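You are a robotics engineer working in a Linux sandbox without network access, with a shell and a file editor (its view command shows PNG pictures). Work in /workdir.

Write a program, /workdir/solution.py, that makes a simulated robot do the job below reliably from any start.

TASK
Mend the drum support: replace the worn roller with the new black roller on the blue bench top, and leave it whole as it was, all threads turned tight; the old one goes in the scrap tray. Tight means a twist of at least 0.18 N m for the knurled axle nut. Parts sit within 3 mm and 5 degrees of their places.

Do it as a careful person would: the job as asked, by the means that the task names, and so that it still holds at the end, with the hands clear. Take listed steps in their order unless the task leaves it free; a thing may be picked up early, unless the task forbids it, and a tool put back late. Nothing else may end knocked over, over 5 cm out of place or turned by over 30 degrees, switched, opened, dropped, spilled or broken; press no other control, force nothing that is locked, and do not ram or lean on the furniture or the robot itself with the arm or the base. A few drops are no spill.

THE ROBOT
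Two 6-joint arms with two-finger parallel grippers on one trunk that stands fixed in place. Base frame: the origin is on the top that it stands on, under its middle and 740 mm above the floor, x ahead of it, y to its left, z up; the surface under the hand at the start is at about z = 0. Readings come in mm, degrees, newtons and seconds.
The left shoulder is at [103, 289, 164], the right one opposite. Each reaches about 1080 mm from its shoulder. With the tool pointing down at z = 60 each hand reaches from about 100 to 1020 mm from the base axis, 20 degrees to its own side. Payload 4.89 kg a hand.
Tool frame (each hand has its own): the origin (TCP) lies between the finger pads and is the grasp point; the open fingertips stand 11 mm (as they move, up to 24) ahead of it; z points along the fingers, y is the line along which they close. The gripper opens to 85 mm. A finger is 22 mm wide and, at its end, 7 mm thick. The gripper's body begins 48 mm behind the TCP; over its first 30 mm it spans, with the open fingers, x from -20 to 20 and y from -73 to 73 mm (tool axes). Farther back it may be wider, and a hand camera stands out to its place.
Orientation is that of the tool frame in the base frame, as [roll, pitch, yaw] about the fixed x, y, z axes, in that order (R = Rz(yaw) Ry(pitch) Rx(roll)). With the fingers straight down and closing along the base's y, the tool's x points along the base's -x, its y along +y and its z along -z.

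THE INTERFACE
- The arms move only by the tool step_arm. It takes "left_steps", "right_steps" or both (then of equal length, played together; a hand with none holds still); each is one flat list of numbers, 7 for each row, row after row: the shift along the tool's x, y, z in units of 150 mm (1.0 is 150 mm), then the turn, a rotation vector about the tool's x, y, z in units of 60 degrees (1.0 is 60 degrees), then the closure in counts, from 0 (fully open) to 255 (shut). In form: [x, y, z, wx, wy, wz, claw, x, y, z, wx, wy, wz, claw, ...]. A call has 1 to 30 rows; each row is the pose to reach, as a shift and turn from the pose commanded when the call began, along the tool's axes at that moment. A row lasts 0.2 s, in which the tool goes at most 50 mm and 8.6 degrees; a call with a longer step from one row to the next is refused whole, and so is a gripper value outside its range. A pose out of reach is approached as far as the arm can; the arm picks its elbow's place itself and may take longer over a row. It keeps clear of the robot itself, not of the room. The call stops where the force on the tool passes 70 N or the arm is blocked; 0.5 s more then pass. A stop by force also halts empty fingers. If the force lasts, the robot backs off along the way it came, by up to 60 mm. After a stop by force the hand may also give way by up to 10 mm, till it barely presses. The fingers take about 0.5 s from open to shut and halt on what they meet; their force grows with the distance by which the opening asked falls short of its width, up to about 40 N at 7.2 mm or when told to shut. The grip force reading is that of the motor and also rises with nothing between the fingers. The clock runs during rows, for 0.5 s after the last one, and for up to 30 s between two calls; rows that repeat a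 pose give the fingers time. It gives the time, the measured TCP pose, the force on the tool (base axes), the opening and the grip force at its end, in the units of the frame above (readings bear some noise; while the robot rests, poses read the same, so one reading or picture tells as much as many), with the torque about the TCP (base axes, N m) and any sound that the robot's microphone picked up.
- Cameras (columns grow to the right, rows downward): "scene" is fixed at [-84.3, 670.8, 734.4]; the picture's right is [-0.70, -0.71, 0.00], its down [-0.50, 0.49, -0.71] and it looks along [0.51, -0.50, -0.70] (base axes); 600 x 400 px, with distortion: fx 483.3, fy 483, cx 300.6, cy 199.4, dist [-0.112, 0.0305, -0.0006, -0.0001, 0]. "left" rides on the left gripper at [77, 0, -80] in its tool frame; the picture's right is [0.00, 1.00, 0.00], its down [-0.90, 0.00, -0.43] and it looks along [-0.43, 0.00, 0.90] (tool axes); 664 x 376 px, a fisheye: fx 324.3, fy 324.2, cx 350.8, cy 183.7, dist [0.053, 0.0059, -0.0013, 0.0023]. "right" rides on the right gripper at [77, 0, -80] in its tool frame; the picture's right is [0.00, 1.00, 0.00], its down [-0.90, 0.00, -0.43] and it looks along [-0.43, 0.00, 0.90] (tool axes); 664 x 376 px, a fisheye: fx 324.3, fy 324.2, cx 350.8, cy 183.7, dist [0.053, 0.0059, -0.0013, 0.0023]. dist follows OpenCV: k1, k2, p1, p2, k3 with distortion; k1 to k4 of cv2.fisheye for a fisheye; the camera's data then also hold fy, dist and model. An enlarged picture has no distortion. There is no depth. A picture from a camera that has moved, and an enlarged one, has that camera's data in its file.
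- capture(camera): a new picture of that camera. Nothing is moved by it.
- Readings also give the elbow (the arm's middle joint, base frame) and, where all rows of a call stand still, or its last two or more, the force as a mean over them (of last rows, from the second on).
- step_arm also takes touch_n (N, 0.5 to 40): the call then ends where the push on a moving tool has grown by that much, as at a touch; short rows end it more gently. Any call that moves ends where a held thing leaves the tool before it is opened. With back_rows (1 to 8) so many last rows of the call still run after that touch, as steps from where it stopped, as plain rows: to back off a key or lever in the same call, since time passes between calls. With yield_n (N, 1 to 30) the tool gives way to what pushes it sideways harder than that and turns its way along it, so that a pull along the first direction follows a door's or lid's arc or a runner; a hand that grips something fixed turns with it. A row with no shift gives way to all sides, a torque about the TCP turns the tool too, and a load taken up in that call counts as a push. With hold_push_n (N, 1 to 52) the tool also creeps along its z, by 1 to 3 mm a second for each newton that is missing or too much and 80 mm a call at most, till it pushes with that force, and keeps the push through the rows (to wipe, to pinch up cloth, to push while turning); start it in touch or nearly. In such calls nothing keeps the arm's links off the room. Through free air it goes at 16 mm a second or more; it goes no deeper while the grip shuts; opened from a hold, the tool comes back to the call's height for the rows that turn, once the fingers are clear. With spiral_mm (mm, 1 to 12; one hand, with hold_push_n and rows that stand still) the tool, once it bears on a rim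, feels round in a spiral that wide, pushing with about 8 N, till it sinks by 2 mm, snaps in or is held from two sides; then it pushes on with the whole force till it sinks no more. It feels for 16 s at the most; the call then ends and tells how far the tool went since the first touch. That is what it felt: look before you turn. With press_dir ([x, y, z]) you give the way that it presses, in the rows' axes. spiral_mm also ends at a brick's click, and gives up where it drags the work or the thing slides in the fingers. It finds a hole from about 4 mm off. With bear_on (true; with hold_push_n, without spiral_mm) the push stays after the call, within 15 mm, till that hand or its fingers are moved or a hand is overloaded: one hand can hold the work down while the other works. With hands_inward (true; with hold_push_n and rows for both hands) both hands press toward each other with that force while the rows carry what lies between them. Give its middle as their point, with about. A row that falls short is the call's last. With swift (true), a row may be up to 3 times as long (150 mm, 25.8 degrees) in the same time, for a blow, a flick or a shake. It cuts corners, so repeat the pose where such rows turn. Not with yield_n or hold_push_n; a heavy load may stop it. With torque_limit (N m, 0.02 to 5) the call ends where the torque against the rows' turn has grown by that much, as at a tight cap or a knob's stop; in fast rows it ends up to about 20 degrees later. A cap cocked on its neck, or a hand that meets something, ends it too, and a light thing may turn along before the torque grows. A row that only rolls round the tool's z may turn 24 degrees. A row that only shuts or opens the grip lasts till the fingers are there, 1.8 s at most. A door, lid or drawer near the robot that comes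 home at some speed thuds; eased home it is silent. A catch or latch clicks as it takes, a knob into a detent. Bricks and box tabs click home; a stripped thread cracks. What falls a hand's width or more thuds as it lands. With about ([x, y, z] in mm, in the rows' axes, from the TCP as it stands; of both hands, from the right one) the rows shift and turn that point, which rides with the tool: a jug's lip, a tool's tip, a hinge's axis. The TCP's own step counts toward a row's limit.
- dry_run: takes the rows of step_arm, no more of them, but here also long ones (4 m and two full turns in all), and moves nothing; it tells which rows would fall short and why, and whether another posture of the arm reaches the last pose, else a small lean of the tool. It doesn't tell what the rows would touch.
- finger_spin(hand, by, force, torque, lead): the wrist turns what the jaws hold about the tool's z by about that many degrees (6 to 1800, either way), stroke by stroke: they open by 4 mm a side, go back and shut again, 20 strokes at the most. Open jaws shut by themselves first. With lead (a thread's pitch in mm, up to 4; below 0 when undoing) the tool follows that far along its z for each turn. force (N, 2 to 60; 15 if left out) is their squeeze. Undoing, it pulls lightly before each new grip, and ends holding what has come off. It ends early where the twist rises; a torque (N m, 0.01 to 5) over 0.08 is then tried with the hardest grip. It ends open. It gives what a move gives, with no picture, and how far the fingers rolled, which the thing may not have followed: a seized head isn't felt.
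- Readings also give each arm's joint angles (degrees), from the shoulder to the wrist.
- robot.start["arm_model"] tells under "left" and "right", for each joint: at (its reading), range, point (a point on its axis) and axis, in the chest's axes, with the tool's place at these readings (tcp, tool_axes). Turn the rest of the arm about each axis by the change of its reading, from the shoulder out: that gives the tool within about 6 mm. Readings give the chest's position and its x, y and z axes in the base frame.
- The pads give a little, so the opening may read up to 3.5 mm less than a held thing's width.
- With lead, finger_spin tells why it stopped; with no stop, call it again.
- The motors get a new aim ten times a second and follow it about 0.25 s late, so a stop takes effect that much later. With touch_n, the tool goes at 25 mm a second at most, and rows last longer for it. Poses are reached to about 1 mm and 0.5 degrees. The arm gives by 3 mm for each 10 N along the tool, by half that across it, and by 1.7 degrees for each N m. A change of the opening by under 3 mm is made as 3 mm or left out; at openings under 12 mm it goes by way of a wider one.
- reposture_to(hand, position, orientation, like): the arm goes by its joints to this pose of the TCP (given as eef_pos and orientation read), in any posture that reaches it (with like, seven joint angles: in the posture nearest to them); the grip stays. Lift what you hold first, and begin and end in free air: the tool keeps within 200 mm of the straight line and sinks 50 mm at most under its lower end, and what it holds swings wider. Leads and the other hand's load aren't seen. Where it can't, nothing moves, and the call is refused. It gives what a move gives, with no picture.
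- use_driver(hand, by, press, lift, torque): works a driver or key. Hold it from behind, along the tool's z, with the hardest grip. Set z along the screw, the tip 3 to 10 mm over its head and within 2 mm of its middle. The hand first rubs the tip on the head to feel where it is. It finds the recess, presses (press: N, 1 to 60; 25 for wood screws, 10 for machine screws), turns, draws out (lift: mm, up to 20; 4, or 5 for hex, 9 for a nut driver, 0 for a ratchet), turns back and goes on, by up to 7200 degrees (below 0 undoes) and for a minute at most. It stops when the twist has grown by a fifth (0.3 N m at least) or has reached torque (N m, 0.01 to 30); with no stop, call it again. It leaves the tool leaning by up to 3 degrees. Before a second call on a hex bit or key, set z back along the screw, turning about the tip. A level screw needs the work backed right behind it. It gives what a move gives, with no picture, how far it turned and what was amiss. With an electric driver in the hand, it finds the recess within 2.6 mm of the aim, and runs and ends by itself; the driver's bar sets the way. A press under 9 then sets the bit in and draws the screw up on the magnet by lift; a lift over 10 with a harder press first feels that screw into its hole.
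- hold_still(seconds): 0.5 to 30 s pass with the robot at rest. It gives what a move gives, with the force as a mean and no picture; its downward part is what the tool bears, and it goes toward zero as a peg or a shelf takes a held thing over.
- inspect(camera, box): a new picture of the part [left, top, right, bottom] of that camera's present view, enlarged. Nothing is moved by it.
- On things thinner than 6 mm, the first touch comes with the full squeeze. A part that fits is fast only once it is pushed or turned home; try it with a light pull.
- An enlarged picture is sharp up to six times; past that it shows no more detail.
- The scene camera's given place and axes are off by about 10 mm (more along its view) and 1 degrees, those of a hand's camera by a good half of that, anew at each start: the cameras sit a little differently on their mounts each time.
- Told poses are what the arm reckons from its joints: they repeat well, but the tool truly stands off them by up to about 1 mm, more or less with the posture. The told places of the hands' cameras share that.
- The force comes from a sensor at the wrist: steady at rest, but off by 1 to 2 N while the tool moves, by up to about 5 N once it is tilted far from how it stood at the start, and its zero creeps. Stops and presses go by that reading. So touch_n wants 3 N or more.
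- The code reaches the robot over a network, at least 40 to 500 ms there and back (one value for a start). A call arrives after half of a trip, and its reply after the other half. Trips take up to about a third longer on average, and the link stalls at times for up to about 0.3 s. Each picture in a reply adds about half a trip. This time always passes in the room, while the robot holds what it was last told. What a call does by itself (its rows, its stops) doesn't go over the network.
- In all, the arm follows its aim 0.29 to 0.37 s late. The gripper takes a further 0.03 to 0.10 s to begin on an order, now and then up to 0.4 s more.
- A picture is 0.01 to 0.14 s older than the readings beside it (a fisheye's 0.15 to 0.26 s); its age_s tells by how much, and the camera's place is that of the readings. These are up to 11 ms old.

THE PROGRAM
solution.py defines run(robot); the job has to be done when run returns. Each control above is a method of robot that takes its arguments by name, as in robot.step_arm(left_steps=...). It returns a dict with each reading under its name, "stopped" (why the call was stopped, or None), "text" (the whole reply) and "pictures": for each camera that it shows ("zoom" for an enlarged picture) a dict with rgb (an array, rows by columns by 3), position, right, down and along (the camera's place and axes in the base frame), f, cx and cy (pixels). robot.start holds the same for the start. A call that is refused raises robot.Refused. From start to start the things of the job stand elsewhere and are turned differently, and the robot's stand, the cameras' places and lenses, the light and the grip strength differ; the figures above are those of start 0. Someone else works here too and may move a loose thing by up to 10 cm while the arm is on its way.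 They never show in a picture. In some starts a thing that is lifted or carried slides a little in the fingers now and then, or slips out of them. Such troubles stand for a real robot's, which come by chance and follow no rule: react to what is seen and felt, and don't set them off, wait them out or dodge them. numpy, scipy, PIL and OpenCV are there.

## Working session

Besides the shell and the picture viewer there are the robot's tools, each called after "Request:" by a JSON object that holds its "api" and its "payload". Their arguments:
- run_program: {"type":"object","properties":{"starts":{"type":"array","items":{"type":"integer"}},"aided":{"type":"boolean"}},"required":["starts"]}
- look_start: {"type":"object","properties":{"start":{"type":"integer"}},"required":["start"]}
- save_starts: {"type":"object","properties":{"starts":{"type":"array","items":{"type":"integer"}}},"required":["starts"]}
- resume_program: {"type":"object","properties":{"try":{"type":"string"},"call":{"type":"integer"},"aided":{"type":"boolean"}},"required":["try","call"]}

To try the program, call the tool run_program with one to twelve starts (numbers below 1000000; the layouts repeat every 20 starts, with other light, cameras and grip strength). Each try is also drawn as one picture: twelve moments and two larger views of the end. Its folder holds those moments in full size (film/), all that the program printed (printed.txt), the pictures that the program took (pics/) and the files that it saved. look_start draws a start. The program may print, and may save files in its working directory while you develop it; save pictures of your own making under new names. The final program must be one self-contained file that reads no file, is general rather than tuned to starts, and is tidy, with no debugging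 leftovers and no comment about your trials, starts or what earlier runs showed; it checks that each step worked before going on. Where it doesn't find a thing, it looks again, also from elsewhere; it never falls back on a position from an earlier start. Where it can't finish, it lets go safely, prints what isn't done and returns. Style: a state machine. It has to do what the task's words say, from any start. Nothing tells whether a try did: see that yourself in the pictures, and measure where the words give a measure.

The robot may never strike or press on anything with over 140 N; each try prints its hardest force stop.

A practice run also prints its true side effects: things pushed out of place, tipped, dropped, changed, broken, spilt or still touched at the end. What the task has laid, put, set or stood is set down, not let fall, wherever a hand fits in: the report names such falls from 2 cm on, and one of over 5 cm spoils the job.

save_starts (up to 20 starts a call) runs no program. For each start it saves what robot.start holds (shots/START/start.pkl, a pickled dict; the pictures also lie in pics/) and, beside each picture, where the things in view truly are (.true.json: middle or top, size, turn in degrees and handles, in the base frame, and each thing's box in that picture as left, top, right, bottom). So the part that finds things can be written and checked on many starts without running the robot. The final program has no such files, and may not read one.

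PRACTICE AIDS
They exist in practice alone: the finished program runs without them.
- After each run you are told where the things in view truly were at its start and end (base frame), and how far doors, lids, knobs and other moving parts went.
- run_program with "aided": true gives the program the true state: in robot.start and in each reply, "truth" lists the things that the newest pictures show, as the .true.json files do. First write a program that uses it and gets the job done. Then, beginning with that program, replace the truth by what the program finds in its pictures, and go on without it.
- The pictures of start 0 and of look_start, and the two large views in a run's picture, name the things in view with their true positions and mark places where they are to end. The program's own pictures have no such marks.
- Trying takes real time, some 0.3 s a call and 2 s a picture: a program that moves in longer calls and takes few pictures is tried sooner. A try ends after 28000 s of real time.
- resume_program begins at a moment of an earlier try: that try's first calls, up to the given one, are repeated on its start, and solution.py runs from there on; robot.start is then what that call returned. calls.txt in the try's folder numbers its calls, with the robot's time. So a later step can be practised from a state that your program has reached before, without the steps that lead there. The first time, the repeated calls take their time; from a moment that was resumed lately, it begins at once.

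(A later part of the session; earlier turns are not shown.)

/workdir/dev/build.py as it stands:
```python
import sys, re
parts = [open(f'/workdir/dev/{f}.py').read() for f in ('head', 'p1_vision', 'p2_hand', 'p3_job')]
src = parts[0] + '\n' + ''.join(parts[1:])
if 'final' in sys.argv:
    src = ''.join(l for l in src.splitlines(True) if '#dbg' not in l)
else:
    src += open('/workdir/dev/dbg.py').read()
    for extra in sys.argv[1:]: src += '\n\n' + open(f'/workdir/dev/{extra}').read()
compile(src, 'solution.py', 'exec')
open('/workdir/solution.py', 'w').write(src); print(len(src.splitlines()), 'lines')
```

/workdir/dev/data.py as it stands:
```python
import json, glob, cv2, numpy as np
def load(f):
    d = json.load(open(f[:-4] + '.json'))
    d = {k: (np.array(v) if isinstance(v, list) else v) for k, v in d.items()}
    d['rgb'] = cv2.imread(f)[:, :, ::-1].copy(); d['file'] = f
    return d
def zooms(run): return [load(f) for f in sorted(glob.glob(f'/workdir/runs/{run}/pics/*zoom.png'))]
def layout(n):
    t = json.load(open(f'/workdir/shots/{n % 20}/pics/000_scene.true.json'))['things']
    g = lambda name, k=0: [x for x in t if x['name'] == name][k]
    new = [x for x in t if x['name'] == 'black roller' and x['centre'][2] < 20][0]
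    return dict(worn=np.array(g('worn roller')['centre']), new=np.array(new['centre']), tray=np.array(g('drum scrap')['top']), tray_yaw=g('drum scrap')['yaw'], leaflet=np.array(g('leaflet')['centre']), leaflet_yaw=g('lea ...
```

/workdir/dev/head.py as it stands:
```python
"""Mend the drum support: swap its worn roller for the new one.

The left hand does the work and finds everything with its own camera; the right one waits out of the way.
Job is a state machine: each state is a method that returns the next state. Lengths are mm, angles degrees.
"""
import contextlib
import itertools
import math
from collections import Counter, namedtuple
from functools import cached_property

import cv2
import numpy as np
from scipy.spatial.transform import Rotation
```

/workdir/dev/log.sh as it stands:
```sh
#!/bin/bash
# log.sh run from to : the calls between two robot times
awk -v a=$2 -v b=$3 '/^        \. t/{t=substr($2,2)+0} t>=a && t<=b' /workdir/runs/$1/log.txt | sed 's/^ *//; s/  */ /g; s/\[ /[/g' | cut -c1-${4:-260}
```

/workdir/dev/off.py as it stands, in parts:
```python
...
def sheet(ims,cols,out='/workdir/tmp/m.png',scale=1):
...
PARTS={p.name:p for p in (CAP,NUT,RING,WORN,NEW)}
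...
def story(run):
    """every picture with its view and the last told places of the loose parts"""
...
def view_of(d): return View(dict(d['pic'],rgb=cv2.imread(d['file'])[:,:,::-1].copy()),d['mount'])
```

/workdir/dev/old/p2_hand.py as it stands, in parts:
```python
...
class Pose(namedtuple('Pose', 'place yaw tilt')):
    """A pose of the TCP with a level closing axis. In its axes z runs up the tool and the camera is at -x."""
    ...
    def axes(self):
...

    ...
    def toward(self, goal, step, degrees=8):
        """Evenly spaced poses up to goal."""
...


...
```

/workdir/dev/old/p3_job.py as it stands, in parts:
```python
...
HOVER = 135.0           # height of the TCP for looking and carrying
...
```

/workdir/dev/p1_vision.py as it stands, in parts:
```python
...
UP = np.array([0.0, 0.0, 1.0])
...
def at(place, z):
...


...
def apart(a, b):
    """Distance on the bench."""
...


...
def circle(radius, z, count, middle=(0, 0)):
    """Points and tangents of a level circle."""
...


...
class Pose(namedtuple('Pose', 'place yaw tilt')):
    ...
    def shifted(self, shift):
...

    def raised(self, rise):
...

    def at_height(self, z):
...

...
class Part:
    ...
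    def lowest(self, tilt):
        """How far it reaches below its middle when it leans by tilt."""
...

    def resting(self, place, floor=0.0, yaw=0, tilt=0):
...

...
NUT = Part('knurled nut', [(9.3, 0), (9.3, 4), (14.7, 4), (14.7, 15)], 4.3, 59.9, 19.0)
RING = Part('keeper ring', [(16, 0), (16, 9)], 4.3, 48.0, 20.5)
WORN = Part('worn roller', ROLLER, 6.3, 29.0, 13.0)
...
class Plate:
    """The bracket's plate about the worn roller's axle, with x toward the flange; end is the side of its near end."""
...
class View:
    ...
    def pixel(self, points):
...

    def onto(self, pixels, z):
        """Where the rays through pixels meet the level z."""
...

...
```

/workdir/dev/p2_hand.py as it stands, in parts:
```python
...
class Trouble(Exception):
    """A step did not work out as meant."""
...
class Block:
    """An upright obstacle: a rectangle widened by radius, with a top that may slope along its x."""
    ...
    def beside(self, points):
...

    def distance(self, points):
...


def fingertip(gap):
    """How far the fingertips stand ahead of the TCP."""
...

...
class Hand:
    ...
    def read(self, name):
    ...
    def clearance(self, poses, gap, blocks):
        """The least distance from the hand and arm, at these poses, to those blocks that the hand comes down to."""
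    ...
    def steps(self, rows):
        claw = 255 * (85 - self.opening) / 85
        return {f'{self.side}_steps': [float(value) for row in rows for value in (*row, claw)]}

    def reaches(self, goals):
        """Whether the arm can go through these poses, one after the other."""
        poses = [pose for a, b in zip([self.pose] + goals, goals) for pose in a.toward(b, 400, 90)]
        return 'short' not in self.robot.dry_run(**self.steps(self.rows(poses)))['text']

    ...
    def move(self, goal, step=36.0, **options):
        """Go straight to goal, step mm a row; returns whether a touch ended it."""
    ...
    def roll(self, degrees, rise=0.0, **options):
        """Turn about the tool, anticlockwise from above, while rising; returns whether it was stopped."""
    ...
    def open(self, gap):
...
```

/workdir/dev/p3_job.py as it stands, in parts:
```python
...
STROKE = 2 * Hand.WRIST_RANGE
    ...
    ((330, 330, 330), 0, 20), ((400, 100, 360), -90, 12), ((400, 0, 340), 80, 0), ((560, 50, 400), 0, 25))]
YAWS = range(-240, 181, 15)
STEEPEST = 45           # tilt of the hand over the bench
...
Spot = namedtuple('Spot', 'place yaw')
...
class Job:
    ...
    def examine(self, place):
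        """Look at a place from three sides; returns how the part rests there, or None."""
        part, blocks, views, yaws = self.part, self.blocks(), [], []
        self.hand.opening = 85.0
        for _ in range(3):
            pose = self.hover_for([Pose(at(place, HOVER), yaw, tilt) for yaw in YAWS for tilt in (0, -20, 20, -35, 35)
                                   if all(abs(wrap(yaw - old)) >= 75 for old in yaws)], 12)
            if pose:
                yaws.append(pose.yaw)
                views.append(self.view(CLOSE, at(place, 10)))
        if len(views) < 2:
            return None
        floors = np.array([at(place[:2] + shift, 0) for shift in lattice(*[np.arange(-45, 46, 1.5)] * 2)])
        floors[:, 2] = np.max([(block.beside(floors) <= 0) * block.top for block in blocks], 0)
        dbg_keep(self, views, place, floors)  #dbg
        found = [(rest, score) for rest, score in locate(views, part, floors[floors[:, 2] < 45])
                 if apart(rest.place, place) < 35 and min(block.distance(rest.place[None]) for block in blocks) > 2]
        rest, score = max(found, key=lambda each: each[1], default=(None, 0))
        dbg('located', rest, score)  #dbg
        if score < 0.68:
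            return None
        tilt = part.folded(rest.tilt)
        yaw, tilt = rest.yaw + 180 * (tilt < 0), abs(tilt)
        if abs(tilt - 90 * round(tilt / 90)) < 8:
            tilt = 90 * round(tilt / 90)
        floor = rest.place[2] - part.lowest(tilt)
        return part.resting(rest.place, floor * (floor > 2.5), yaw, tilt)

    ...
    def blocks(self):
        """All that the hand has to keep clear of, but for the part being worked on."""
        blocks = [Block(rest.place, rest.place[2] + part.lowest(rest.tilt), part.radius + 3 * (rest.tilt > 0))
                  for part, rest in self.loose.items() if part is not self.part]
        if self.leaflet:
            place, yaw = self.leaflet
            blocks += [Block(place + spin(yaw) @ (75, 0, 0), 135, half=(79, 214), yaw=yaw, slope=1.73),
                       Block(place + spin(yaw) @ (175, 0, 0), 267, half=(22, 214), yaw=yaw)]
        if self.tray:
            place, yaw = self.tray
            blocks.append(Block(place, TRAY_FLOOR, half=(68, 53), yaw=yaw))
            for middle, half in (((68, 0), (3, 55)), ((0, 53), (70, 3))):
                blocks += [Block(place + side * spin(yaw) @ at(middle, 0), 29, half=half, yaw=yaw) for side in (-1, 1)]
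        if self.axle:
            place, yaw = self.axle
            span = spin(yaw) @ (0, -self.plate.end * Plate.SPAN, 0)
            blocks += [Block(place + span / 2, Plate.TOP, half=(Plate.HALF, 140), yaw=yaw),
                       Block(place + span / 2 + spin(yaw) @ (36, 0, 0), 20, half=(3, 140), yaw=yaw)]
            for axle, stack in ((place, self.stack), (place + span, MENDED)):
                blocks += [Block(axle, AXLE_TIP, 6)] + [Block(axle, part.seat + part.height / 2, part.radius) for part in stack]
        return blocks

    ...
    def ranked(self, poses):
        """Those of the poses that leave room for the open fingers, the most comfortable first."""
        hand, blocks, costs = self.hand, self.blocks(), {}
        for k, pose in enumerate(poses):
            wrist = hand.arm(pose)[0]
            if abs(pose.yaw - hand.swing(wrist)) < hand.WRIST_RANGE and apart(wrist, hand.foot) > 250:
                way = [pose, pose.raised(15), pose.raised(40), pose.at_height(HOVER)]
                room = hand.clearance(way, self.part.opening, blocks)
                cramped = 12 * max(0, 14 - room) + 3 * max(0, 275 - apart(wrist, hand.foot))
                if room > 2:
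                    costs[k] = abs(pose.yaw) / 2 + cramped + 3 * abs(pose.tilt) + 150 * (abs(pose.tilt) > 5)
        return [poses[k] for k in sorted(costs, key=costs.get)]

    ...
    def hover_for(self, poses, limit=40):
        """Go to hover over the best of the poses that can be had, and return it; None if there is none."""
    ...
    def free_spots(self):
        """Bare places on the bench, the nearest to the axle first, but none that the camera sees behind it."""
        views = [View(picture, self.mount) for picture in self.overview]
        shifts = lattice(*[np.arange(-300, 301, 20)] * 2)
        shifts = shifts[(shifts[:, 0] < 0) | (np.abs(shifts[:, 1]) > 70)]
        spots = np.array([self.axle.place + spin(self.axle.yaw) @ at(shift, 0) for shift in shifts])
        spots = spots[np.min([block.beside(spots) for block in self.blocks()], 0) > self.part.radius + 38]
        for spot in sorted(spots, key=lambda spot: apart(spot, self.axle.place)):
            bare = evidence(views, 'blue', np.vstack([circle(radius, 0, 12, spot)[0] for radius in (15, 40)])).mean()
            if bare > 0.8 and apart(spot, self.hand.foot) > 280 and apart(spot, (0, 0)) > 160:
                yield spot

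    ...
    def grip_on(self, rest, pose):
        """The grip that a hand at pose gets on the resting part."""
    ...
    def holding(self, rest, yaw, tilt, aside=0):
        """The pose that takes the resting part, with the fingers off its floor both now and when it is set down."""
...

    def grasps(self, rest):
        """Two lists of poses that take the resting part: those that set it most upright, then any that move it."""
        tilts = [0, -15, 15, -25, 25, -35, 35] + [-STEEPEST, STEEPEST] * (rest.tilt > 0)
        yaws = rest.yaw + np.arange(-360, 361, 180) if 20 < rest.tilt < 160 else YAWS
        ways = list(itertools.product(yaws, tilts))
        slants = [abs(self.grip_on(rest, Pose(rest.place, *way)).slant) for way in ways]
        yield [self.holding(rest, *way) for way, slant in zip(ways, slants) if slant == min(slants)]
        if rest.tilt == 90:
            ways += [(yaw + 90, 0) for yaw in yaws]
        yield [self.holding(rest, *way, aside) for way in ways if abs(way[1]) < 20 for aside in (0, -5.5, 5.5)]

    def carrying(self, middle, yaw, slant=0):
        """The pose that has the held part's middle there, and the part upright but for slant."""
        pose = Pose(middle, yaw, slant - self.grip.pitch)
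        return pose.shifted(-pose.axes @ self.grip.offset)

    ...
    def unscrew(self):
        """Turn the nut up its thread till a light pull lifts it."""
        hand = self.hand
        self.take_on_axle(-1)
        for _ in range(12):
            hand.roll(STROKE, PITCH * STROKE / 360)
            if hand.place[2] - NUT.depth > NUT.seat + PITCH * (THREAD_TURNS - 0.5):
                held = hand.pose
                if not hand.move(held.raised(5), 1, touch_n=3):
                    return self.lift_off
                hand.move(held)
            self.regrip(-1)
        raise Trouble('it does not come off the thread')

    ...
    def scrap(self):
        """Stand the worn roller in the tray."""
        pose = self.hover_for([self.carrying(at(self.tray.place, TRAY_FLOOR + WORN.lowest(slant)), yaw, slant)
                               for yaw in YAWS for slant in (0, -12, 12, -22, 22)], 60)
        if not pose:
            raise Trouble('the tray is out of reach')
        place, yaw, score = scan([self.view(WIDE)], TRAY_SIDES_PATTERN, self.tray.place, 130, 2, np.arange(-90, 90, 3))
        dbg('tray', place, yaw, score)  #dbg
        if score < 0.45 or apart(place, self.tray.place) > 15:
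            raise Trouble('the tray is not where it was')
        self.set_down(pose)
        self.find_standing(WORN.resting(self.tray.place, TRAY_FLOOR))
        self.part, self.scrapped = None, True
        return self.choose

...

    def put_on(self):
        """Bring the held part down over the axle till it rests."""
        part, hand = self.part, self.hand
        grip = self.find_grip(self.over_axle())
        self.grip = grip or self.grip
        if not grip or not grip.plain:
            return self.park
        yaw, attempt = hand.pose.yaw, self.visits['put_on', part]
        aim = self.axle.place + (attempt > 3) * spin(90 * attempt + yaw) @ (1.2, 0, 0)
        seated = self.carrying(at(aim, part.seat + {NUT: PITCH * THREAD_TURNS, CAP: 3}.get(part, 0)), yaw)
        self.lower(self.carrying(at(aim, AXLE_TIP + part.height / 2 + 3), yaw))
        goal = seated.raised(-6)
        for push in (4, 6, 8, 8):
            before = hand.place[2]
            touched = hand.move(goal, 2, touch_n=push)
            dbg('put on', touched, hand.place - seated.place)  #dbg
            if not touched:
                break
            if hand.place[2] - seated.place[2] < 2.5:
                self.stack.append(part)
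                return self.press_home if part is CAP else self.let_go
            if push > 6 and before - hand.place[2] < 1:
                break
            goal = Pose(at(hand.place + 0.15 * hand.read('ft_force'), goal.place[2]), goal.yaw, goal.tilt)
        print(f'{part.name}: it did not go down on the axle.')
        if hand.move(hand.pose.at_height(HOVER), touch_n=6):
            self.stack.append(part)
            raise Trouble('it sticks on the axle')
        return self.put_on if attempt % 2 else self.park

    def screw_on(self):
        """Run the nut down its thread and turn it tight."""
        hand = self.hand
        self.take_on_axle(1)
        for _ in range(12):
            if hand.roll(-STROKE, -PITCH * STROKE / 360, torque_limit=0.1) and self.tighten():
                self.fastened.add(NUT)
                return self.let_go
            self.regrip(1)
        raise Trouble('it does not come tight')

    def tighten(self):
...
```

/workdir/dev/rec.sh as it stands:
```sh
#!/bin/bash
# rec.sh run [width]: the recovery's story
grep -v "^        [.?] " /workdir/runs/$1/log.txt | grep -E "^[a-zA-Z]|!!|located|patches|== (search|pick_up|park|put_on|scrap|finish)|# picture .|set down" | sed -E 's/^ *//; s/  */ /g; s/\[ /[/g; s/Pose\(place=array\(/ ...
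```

```bash
cd /workdir/dev; for r in 63 65 66; do echo "--- $r"; ./rec.sh 019_start$r 150 | grep -v "not a number" | grep -v "^set down"; done; grep -h -B1 "slipped out" ../runs/01[2-9]*/log.txt | grep "\. t" | sed 's/  */ /g' | cut -c1-250
```

```text
--- 63
# black roller [172, 27, 13] y10 t0; worn roller [302, 50, 29] y-90 t0; 
!! drill drop 17.9 [296.6 48.5 145. ] -0 40
fluff cap: (drill) it was let fall.
# fluff cap [219, 38, 9] y-118 t0
fluff cap: it does not show on the axle.
== search fluff cap 71.4
located [278.4, 52.1 , 50.8 ]), yaw=-3.4, tilt=88.4) 0.4
patches 218,37 218,37 218,37 218,36 217,37 217,37 217,37 217,37
located [218.8, 37.3, 8.1]), yaw=59.6, tilt=0.2) 0.8
== park knurled nut 202.2
# knurled axle nut [204, 111, 8] y-68 t0
== park keeper ring 235.8
# keeper ring [303, 169, 5] y-90 t0
!! drill drop 55.9 [301.1 40.4 145. ] -0.1 40
worn roller: (drill) it was let fall.
# worn roller [261, -15, 20] y-3 t165
worn roller: it does not show on the axle.
== search worn roller 294.9
located [281.9, 61.4, 31.5]), yaw=-0.1, tilt=93.6) 0.3
patches 259,-18 259,-18 259,-18 259,-19
located [260.8, -15.7, 19.6]), yaw=179.5, tilt=15) 1
== pick_up worn roller 332.4
== park worn roller 349.9
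== pick_up worn roller 365.9
== scrap worn roller 379.9
# worn roller [430, -284, 127] y27 t158
# worn roller [434, -281, 17] y26 t180
== pick_up new roller 397.6
== put_on new roller 414.3
!! drill drop 55.1 [243.4 18.7 145. ] -0.1 25
new roller: (drill) it was let fall.
# black roller [147, -4, 13] y-172 t180; fluff cap [212, 50, 9] y-102 t0
== search new roller 430.3
patches 168,-12 168,-11 168,-12 168,-12 167,-11 167,-11 167,-12 150,-7
located [147.2, -4.1 , 12.7]), yaw=81.5, tilt=0.1) 1
== pick_up new roller 447.9
== put_on new roller 465.8
# black roller [305, 47, 127] y-172 t180
# black roller [302, 51, 29] y-172 t180
== pick_up keeper ring 487.6
!! drill drop 32 [292.2 194.2 145. ] 0 40
keeper ring: (drill) it was let fall.
# keeper ring [198, 194, 5] y-91 t0
== search keeper ring 516.5
patches 197,193 197,193 197,193 196,193 196,193 196,193 196,193 196,193
located [197.7, 193.7, 4.2]), yaw=-153.3, tilt=0.1) 0.9
== pick_up keeper ring 534.6
== put_on keeper ring 552
# keeper ring [306, 48, 119] y-91 t0
== pick_up knurled nut 571.3
== put_on knurled nut 585.9
# knurled axle nut [303, 50, 121] y-68 t1
# knurled axle nut [302, 50, 67] y-69 t0
# black roller [301, 51, 29] y-172 t180; knurled axle nut [301, 51, 60] y-93 t0; 
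== pick_up fluff cap 698.8
== pick_up fluff cap 702.3
== put_on fluff cap 716.6
# fluff cap [302, 51, 123] y-102 t0
# knurled axle nut [301, 51, 60] y-92 t0; fluff cap [301, 51, 79] y-103 t0; 
== finish fluff cap 732.9
The drum support is mended.
--- 65
# black roller [295, 327, 13] y-31 t0; worn roller [352, 100, 29] y-90 t0; 
== park fluff cap 36.1
!! drill drop 17.9 [280.6 93.2 145. ] -0 25
fluff cap: (drill) it was let fall.
# fluff cap [175, 91, 9] y-90 t90
== search fluff cap 48.5
patches 175,92 175,91 175,91 175,91 175,91 175,91 175,91 175,91
located [175.2, 90.9 , 8.8]), yaw=-179.5, tilt=92.4) 0.8
== pick_up fluff cap 62
== park fluff cap 77.8
== search fluff cap 96.1
# fluff cap [253, 100, 9] y170 t0
patches 252,100 252,100 252,100 252,100 252,100 252,99 252,99 252,99
located [253, 100.1, 8.2]), yaw=72.5, tilt=0.4) 0.7
== park knurled nut 192.8
# knurled axle nut [352, 220, 8] y-76 t0; worn roller [351, 100, 29] y-90 t0; 
== park keeper ring 223.2
# keeper ring [252, 19, 5] y-90 t0
!! drill drop 56 [363.5 101.5 145. ] 0.3 25
worn roller: (drill) it was let fall.
# worn roller [403, 113, 27] y-68 t145
worn roller: it does not show on the axle.
== search worn roller 272.8
located [330.1, 113.9, 29]), yaw=-179.6, tilt=86.2) 0.4
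patches 403,112 403,112 403,112 403,113 403,112 403,112 403,112 99,386
located [402.7, 113.4, 26.4]), yaw=0.4, tilt=35.2) 0.9
== pick_up worn roller 302.1
!! drill drop 56 [397.7 101.8 145. ] 0.4 40
worn roller: (drill) it was let fall.
# worn roller [443, 104, 13] y-120 t0
== search worn roller 328.3
patches 443,102 443,102 443,102 444,103 444,102 444,103 444,103 444,103
located [443.2, 103.4, 12.9]), yaw=63, tilt=0.2) 0.9
== pick_up worn roller 341.6
!! drill drop 55.7 [441.7 101.8 145. ] -0 25
worn roller: (drill) it was let fall.
# worn roller [421, 100, 13] y-124 t0
== search worn roller 368.2
patches 420,100 420,100 420,100 420,100 420,100
located [420.9, 100.3, 12.9]), yaw=22.2, tilt=0.2) 0.9
== pick_up worn roller 381.9
worn roller: the fingers did not find it.
# worn roller [440, 100, 13] y-122 t0
== search worn roller 406.9
patches 440,99 440,99 440,99 440,100 440,99 440,99 440,100 440,100
located [439.9, 100.2, 12.6]), yaw=18.5, tilt=0.1) 0.9
== pick_up worn roller 420.5
== scrap worn roller 436
# worn roller [339, -247, 127] y-122 t0
# worn roller [338, -248, 17] y-122 t0
== pick_up new roller 451.4
== put_on new roller 466.3
# black roller [353, 100, 126] y-31 t0
# black roller [351, 100, 29] y-31 t0
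== pick_up keeper ring 485.3
== put_on keeper ring 498.1
# keeper ring [352, 101, 119] y-90 t0
== pick_up knurled nut 513.5
== put_on knurled nut 526.2
# knurled axle nut [351, 100, 122] y-76 t0
# black roller [350, 101, 29] y-31 t0; knurled axle nut [350, 100, 67] y-76 t0; 
# knurled axle nut [350, 101, 60] y-97 t0; 
== pick_up fluff cap 621.9
== put_on fluff cap 633.9
# fluff cap [350, 100, 121] y170 t0
# fluff cap [350, 101, 79] y170 t0
== finish fluff cap 647
The drum support is mended.
--- 66
# black roller [251, -32, 13] y-117 t0; worn roller [352, 100, 29] y-90 t0; 
== park fluff cap 40.2
!! drill drop 18 [315.4 100 145. ] -0 25
fluff cap: (drill) it was let fall.
# fluff cap [160, 130, 9] y141 t0
== search fluff cap 54.2
patches 159,131 159,131 159,131 159,131 159,130 159,130 159,131 159,131
located [159.6, 130.2 , 7.9]), yaw=-2.1, tilt=0.1) 0.7
== park knurled nut 159.3
# knurled axle nut [252, 100, 8] y-75 t0; worn roller [351, 100, 29] y-90 t0
== park keeper ring 190.7
!! drill drop 32.1 [355.5 133.7 145. ] 0 0
keeper ring: (drill) it was let fall.
# keeper ring [351, 239, 5] y-50 t0
== search keeper ring 204.4
patches 351,239 351,240 351,240 351,240 350,240 350,240 350,240 350,240
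located [351, 239.2, 3.9]), yaw=-178.7, tilt=0.4) 0.9
== scrap worn roller 239.6
# worn roller [440, -276, 127] y-85 t0
# worn roller [440, -276, 17] y-85 t0
== pick_up new roller 255.8
new roller: it slipped out of the fingers.
# black roller [250, -33, 13] y-133 t0
== search new roller 279.1
patches 250,-34 253,-37 253,-37 253,-37 253,-37 440,-281 439,-281 439,-281
located [250.6, -33.2, 12.1]), yaw=105.6, tilt=0) 0.9
== pick_up new roller 293.7
new roller: it slipped out of the fingers.
# black roller [249, -34, 13] y-112 t0
== search new roller 319.6
patches 249,-35 252,-38 252,-38 252,-38 439,-281 440,-281 440,-281 440,-281
located [249.3, -33.7, 12.5]), yaw=59.1, tilt=0) 0.9
== pick_up new roller 334
!! drill drop 56.1 [257.5 -25 145. ] 0 25
new roller: it slipped out of the fingers.
# black roller [238, -26, 13] y-113 t0
== search new roller 360
patches 241,-29 241,-29 241,-30 237,-26 440,-281 440,-281 440,-281 440,-281
located [238, -25.4, 12.3]), yaw=27.7, tilt=0) 0.9
== pick_up new roller 374.5
== put_on new roller 391.1
!! drill drop 56.1 [356.2 92.5 145. ] -0 25
new roller: (drill) it was let fall.
# black roller [347, 33, 21] y116 t180
== search new roller 405.5
located [364.1, 74.3 , 38.4]), yaw=-0.6, tilt=57) 0.3
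patches 346,31 346,31 347,30 346,30 347,29 347,29 346,29 347,29
located [347.2, 32.9, 20.6]), yaw=120.6, tilt=0) 0.9
== pick_up new roller 437.6
== put_on new roller 454.6
# black roller [351, 101, 127] y146 t180
# black roller [351, 100, 29] y146 t180
== pick_up keeper ring 474.6
== put_on keeper ring 488.3
# keeper ring [353, 100, 120] y-47 t0
# keeper ring [351, 100, 48] y-47 t0
== pick_up knurled nut 505.3
== put_on knurled nut 518.9
# knurled axle nut [352, 100, 121] y-75 t1
# black roller [350, 100, 29] y146 t180; knurled axle nut [351, 100, 67] y-75 t0; 
# black roller [349, 100, 29] y147 t180; keeper ring [350, 101, 48] y-46 t0; knurled axle nut [350, 101, 60] y-96 t0; 
== pick_up fluff cap 623.3
== put_on fluff cap 637.1
# fluff cap [351, 101, 124] y138 t0
# keeper ring [349, 101, 48] y-46 t0; knurled axle nut [350, 101, 60] y-95 t0; fluff cap [350, 101, 79] y138 t0
== finish fluff cap 652.5
The drum support is mended.
 . t310.8 n7 p[150.1 71.2 135. ] o[180. -0.1 179.8] F[ 0.8 -0.1 0.4] T[ 0.03 0.09 -0.01] g0.0 j53 stopped in row 7 (left hand): the held thing left the tool; the commanded pose is now the measured one head pan, tilt: [23.7, 61.7]
 . t130.9 n17 p[300.5 133.9 134.8] o[-179.9 0.1 -142.3] F[ 0.4 -0.7 0.4] T[0.1 0.05 0.02] g0.0 j67 stopped in row 12 (left hand): the held thing left the tool; the commanded pose is now the measured one heard: thud
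 . t388.8 n9 p[340.6 389.8 132.5] o[-179.4 -0.3 179.5] F[0.4 0.3 0.5] T[-0.05 0.07 -0.02] g0.0 j-23 stopped in row 9 (left hand): the held thing left the tool; the commanded pose is now the measured one 
 . t270.4 n7 p[250.5 -32. 139.7] o[-179.9 0.1 -179.9] F[ 0. -0.6 -0.5] T[ 0.09 0. -0.03] g11.1 j51 stopped in row 7 (left hand): the held thing left the tool; the commanded pose is now the measured one 
 . t311.0 n7 p[249.8 -33.1 139.8] o[-179.7 0.1 -179.9] F[ 0. -1. -0.9] T[ 0.16 0. -0.02] g30.0 j52 stopped in row 7 (left hand): the held thing left the tool; the commanded pose is now the measured one heard: thud
 . t352.6 n5 p[257.9 -25.2 145.2] o[-179.8 -25.1 -179.9] F[ 0.3 -1. -0.9] T[ 0.11 0.11 -0.09] g0.0 j39 stopped in row 5 (left hand): the held thing left the tool; the commanded pose is now the measured one 
```

```bash
cd /workdir/dev; ./log.sh 019_start61 364 380 420 | head -20; ls ../runs/019_start61/film | head -20; python - <<'EOF'
from off import *
fs=sorted(glob.glob('/workdir/runs/019_start61/pics/*zoom.png'))
ims=[cv2.imread(f) for f in fs[-2:]]+[cv2.imread(f) for f in sorted(glob.glob('/workdir/runs/019_start61/film/*'))[-2:]]
sheet([cv2.resize(i,(600,int(600*i.shape[0]/i.shape[1]))) for i in ims],2)
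EOF
```

```text
. t364.6 n8 p[360.5 -30. 359.9] o[-180. -11.9 -179.8] F[-0.1 -0.1 -0.3] T[0.02 0.03 -0.01] g43.3 j38 
# picture 
bracket [254. 68. 0.] 0.0 0.95
leaflet [362. 100. 0.] 14.0 0.98
tray [348. -212. 0.] -65.0 0.62
== choose knurled nut 364.6
== search knurled nut 364.6
. t367.3 n7 p[204.5 79.6 329.9] o[-179.9 -11.9 -179.8] F[0.1 -0.4 -0.5] T[0.04 0.04 -0.03] g43.3 j40 
# picture 
patches -38,83 -50,87 -50,87 353,-232 354,-232 354,-232 354,-232 354,-232
? would fall short: row 1, 2 (row 1: the arm would meet the robot's body; short by 8.0 mm and 0.0 degrees; no clear posture reaches the last p
? would fall short: row 1, 2 (row 1: the arm would meet the robot's body; short by 9.0 mm and 1.0 degrees; another posture of the arm reaches 
? would fall short: row 2 (row 2: the arm would meet the robot's body; short by 72.0 mm and 0.0 degrees; no clear posture reaches the last pos
? would fall short: row 1, 2 (row 1: the arm would meet the robot's body; short by 12.0 mm and 2.0 degrees; another posture of the arm reaches
. t371.0 n10 p[-11.1 82.9 160.6] o[179.8 -1.1 -153.1] F[0.1 0.3 0.4] T[-0.04 0.01 -0.03] g85.1 j105 stopped in row 10 (left hand): the arm was blocked (arm near the robot's body); the commanded pose is now the measured one stops so far: 1
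knurled nut: the arm was held up on its way.
== recover knurled nut 371.0
knurled nut: -0.29999999999998295 is not a number from 0 to 255.
== recover knurled nut 371.0
knurled nut: -0.29999999999998295 is not a number from 0 to 255.
00_0s.png
01_24s.png
02_44s.png
03_71s.png
04_90s.png
05_116s.png
06_141s.png
07_179s.png
08_214s.png
09_266s.png
10_314s.png
11_375s.png
```

View /workdir/tmp/m.png

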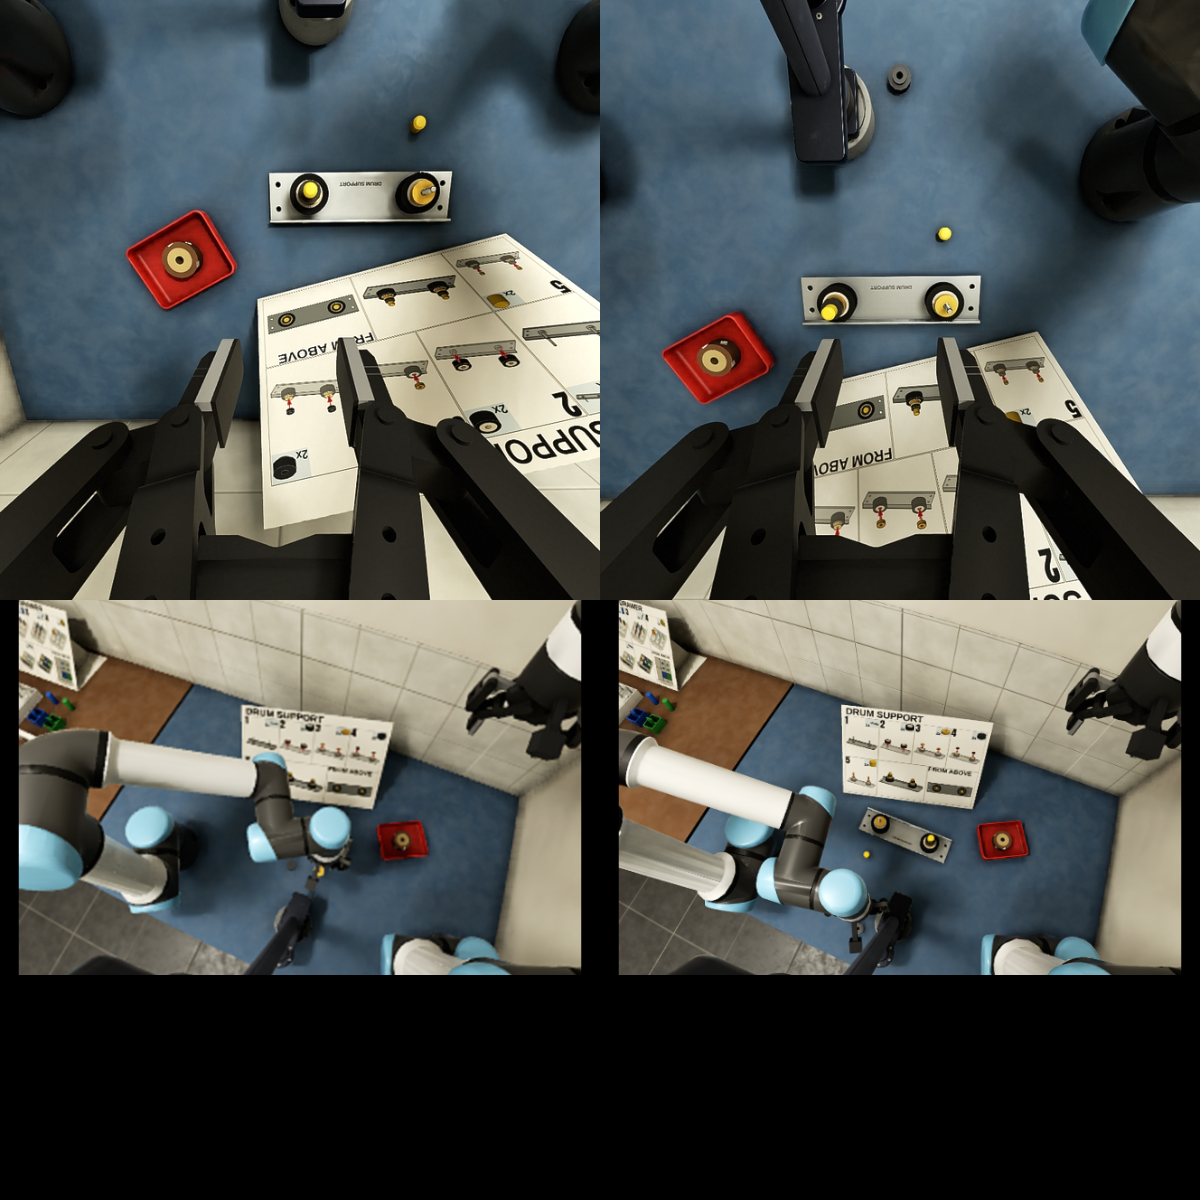

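```bash
cd /workdir/dev; grep -h "# picture" ../runs/018*/log.txt | grep -oE "(worn|black) roller \[[^]]*\] y-?[0-9]+ t[0-9]+" | awk -F'[],[]' '$4>32 && $4<115' | sort | uniq; grep -h "located" ../runs/019*/log.txt | awk '{print $NF}' | sort -n | tr '\n' ' '; cat > t_room.py <<'EOF'
from off import *
import sys, multiprocessing
class R:
    Refused=ValueError
    start=pickle.load(open('/workdir/shots/3/start.pkl','rb'))
    def dry_run(s,**k): return {'text':''}
def case(a):
    name,tilt,stack=a; part=PARTS[name]
    j=Job(R()); j.plate=Plate(); j.axle=Spot(np.array([302.,50,0]),0); j.leaflet=Spot(np.array([420.,74,0]),-2); j.tray=Spot(np.array([433.,-287,0]),-64)
    j.part=part; j.stack=[WORN,RING,NUT][:stack]; B=j.blocks(); rng=np.random.default_rng(1); out=[]
    while len(out)<40:
        p=j.axle.place+(rng.uniform(-60,65),rng.uniform(-230,80),0); yaw=rng.uniform(0,360)
        floor=max((b.beside(p[None])[0]<=0)*b.top for b in B)
        if floor>8: continue
        rest=part.resting(p,floor,yaw,tilt)
        pts=np.vstack([circle(r,z,24)[0] for r,z in part.profile])@rest.axes.T+rest.place
        if min((b.distance(pts)+ (b.beside(pts)<=0)*0).min() for b in B if b.top>floor)<0.01: continue
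        tier=next((k for k,g in enumerate(j.grasps(rest)) if j.ranked(g)),None)
        out.append((tier,np.round(p-j.axle.place)[:2].astype(int),int(yaw%180)))
    return name,tilt,Counter(o[0] for o in out),' '.join('%d,%d,y%d'%(*o[1],o[2]) for o in out if o[0] is None)
if __name__=='__main__':
    cases=[('fluff cap',0,3),('fluff cap',90,3),('knurled nut',0,2),('knurled nut',180,2),('knurled nut',90,2),('keeper ring',0,1),('keeper ring',90,1),('new roller',0,0),('new roller',90,0)]
    with multiprocessing.Pool(2) as p:
        for o in p.imap(case,cases): print(*o)
EOF
python - <<'EOF'
s=open('p3_job.py').read()
old=s[s.index("    def grasps(self"):s.index("    def carrying(self")]
new='''    def grasps(self, rest):
        """Lists of poses that take the resting part: first those that set it most upright, then any that move it."""
        tilts = [0, -15, 15, -25, 25, -35, 35] + [-STEEPEST, STEEPEST] * (rest.tilt > 0)
        yaws = rest.yaw + np.arange(-360, 361, 180) if 20 < rest.tilt < 160 else YAWS
        ways = list(itertools.product(yaws, tilts))
        slants = [abs(self.grip_on(rest, Pose(rest.place, *way)).slant) for way in ways]
        yield [self.holding(rest, *way) for way, slant in zip(ways, slants) if slant == min(slants)]
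        if rest.tilt == 90:
            ways += [(yaw + across, 0) for yaw in yaws for across in (90, 78, 102, 12, -12)]
        for asides in ((0, -4.5, 4.5), (-8, 8)):
            yield [self.holding(rest, *way, aside) for way in ways if abs(way[1]) < 20 for aside in asides]

'''
s=s.replace(old,new); open('p3_job.py','w').write(s)
s=open('p2_hand.py').read()
s=s.replace("claw = 255 * (85 - self.opening) / 85","claw = 255 * max(0, 85 - self.opening) / 85")
s=s.replace('''for pose in a.toward(b, 400, 90)]
        return 'short' not in self.robot.dry_run(**self.steps(self.rows(poses)))['text']''','''for pose in a.toward(b, 60, 45)]
        rows = self.rows(poses[::-math.ceil(len(poses) / 30)][::-1])
        return 'short' not in self.robot.dry_run(**self.steps(rows))['text']''')
open('p2_hand.py','w').write(s)
EOF
time python t_room.py
```

```text
worn roller [358.0, 100.0, 81.0] y-89 t39
0.35 0.37 0.43 0.44 0.46 0.47 0.73 0.77 0.78 0.81 0.84 0.85 0.92 0.95 0.96 0.96 0.97 0.98 0.98 0.99 0.99 0.99 0.99 1.0 1.0 fluff cap 0 Counter({0: 36, 1: 2, 2: 1, None: 1}) 21,-42,y12
fluff cap 90 Counter({1: 25, 0: 6, None: 6, 2: 3}) 4,-72,y91 52,-99,y32 21,-42,y12 56,-37,y42 -46,-86,y33 19,-39,y11
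knurled nut 0 Counter({0: 40}) 
knurled nut 180 Counter({0: 25, 1: 15}) 
knurled nut 90 Counter({1: 25, 0: 8, None: 4, 2: 3}) -47,-34,y136 -4,-115,y171 56,-37,y42 19,-39,y11
keeper ring 0 Counter({0: 40}) 
keeper ring 90 Counter({1: 22, 0: 14, None: 2, 2: 2}) 52,-99,y32 56,-37,y42
new roller 0 Counter({0: 38, None: 1, 1: 1}) 2,-98,y27
new roller 90 Counter({1: 21, 0: 19}) 
real	1m14.497s
user	2m8.593s
sys	0m0.210s
```

```bash
cd /workdir/dev; python - <<'EOF'
s=open('p3_job.py').read()
s=s.replace("if score < 0.68:","if score < 0.63:")
s=s.replace("room = hand.clearance(way, self.part.opening, blocks)","room = hand.clearance(way, self.part.opening if hand.width else hand.opening, blocks)")
s=s.replace('''        if not pose:
            raise Trouble('it is out of reach')
        if not rest.tilt:''','''        if not pose:
            return self.drag
        if not rest.tilt:''')
s=s.replace('''    def put_on(self):''','''    def drag(self):
        """Draw a part that the fingers cannot get round toward more room, under their shut tips."""
        part, hand, rest = self.part, self.hand, self.loose[self.part]
        hand.opening = 0.0
        over = rest.place + (part.lowest(180 - rest.tilt) + fingertip(0)) * UP
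        pose = self.hover_for([Pose(over, yaw, 0) for yaw in YAWS])
        if not pose:
            raise Trouble('it is out of reach')
        floor, ends = rest.place[2] - part.lowest(rest.tilt), circle(22, rest.place[2], 12, rest.place)[0]
        room = np.min([block.beside(ends) for block in self.blocks() if block.top > floor + 2], 0)
        if hand.move(pose.raised(-5), 6, touch_n=3):
            hand.move(hand.pose.shifted(ends[room.argmax()] - rest.place), 3, touch_n=10)
        hand.move(hand.pose.at_height(HOVER), 25)
        self.last_seen = at(self.loose.pop(part).place, 0)
        return self.choose

    def put_on(self):''')
s=s.replace('''        for _ in range(12):
            if hand.roll(-STROKE''','''        for _ in range(10):
            if hand.roll(-STROKE''')
s=s.replace('''        raise Trouble('it does not come tight')
''','''        print(f'{NUT.name}: it does not come tight.')
        hand.open(NUT.opening)
        return self.unscrew
''')
s=s.replace('''        if self.leaflet:
            place, yaw = self.leaflet''','''        blocks.append(TRUNK)
        if self.leaflet:
            place, yaw = self.leaflet''')
s=s.replace("YAWS = range(","TRUNK = Block((0, 0), 400, 42)\nYAWS = range(")
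s=s.replace(" and apart(spot, (0, 0)) > 160:"," and apart(spot, TRUNK.place) > 160:")
open('p3_job.py','w').write(s)
EOF
python - <<'EOF'
import sys; sys.path.insert(0,'/workdir/dev')
import os; os.chdir('/workdir/dev')
from off import *
ds=list(story('019_start61')); 
for d,px in ((ds[-1],None),(ds[-2],None)):
    v=view_of(d); print(v.rgb.shape, v.eye)
v=view_of(ds[-1]); k=v.rgb.shape[1]/600
print(v.onto(np.array([[276,120],[262,150],[250,162],[260,90]])*k,0))
im=v.rgb[:,:,::-1].astype('u1').copy()
for z in (0,100,200,300):
    for p in v.pixel(circle(42,z,40)[0]): cv2.circle(im,tuple(int(x) for x in p),1,(0,255,0),-1)
cv2.imwrite('/workdir/tmp/m.png',im)
EOF
```

```text
(664, 664, 3) [144.98  85.96 420.7 ]
(664, 664, 3) [300.99 -23.68 450.71]
[[ -3.62  53.74   0.  ]
 [ 34.08  32.3    0.  ]
 [ 49.49  14.22   0.  ]
 [-40.39  33.39   0.  ]]
```

View /workdir/tmp/m.png

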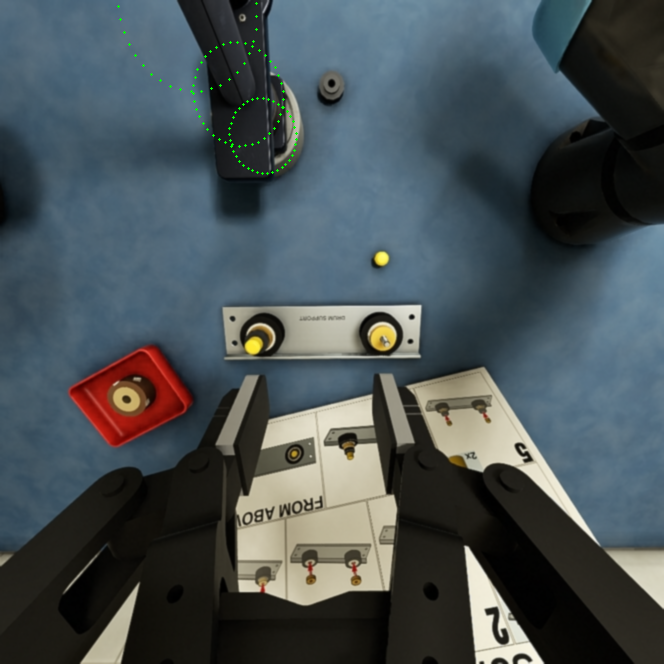

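```bash
cd /workdir/dev; python - <<'EOF'
s=open('p3_job.py').read()
s=s.replace("        blocks.append(TRUNK)\n","").replace("TRUNK = Block((0, 0), 400, 42)\n","").replace("apart(spot, TRUNK.place)","apart(spot, (0, 0))")
open('p3_job.py','w').write(s)
EOF
python build.py
```

```text
1364 lines
```

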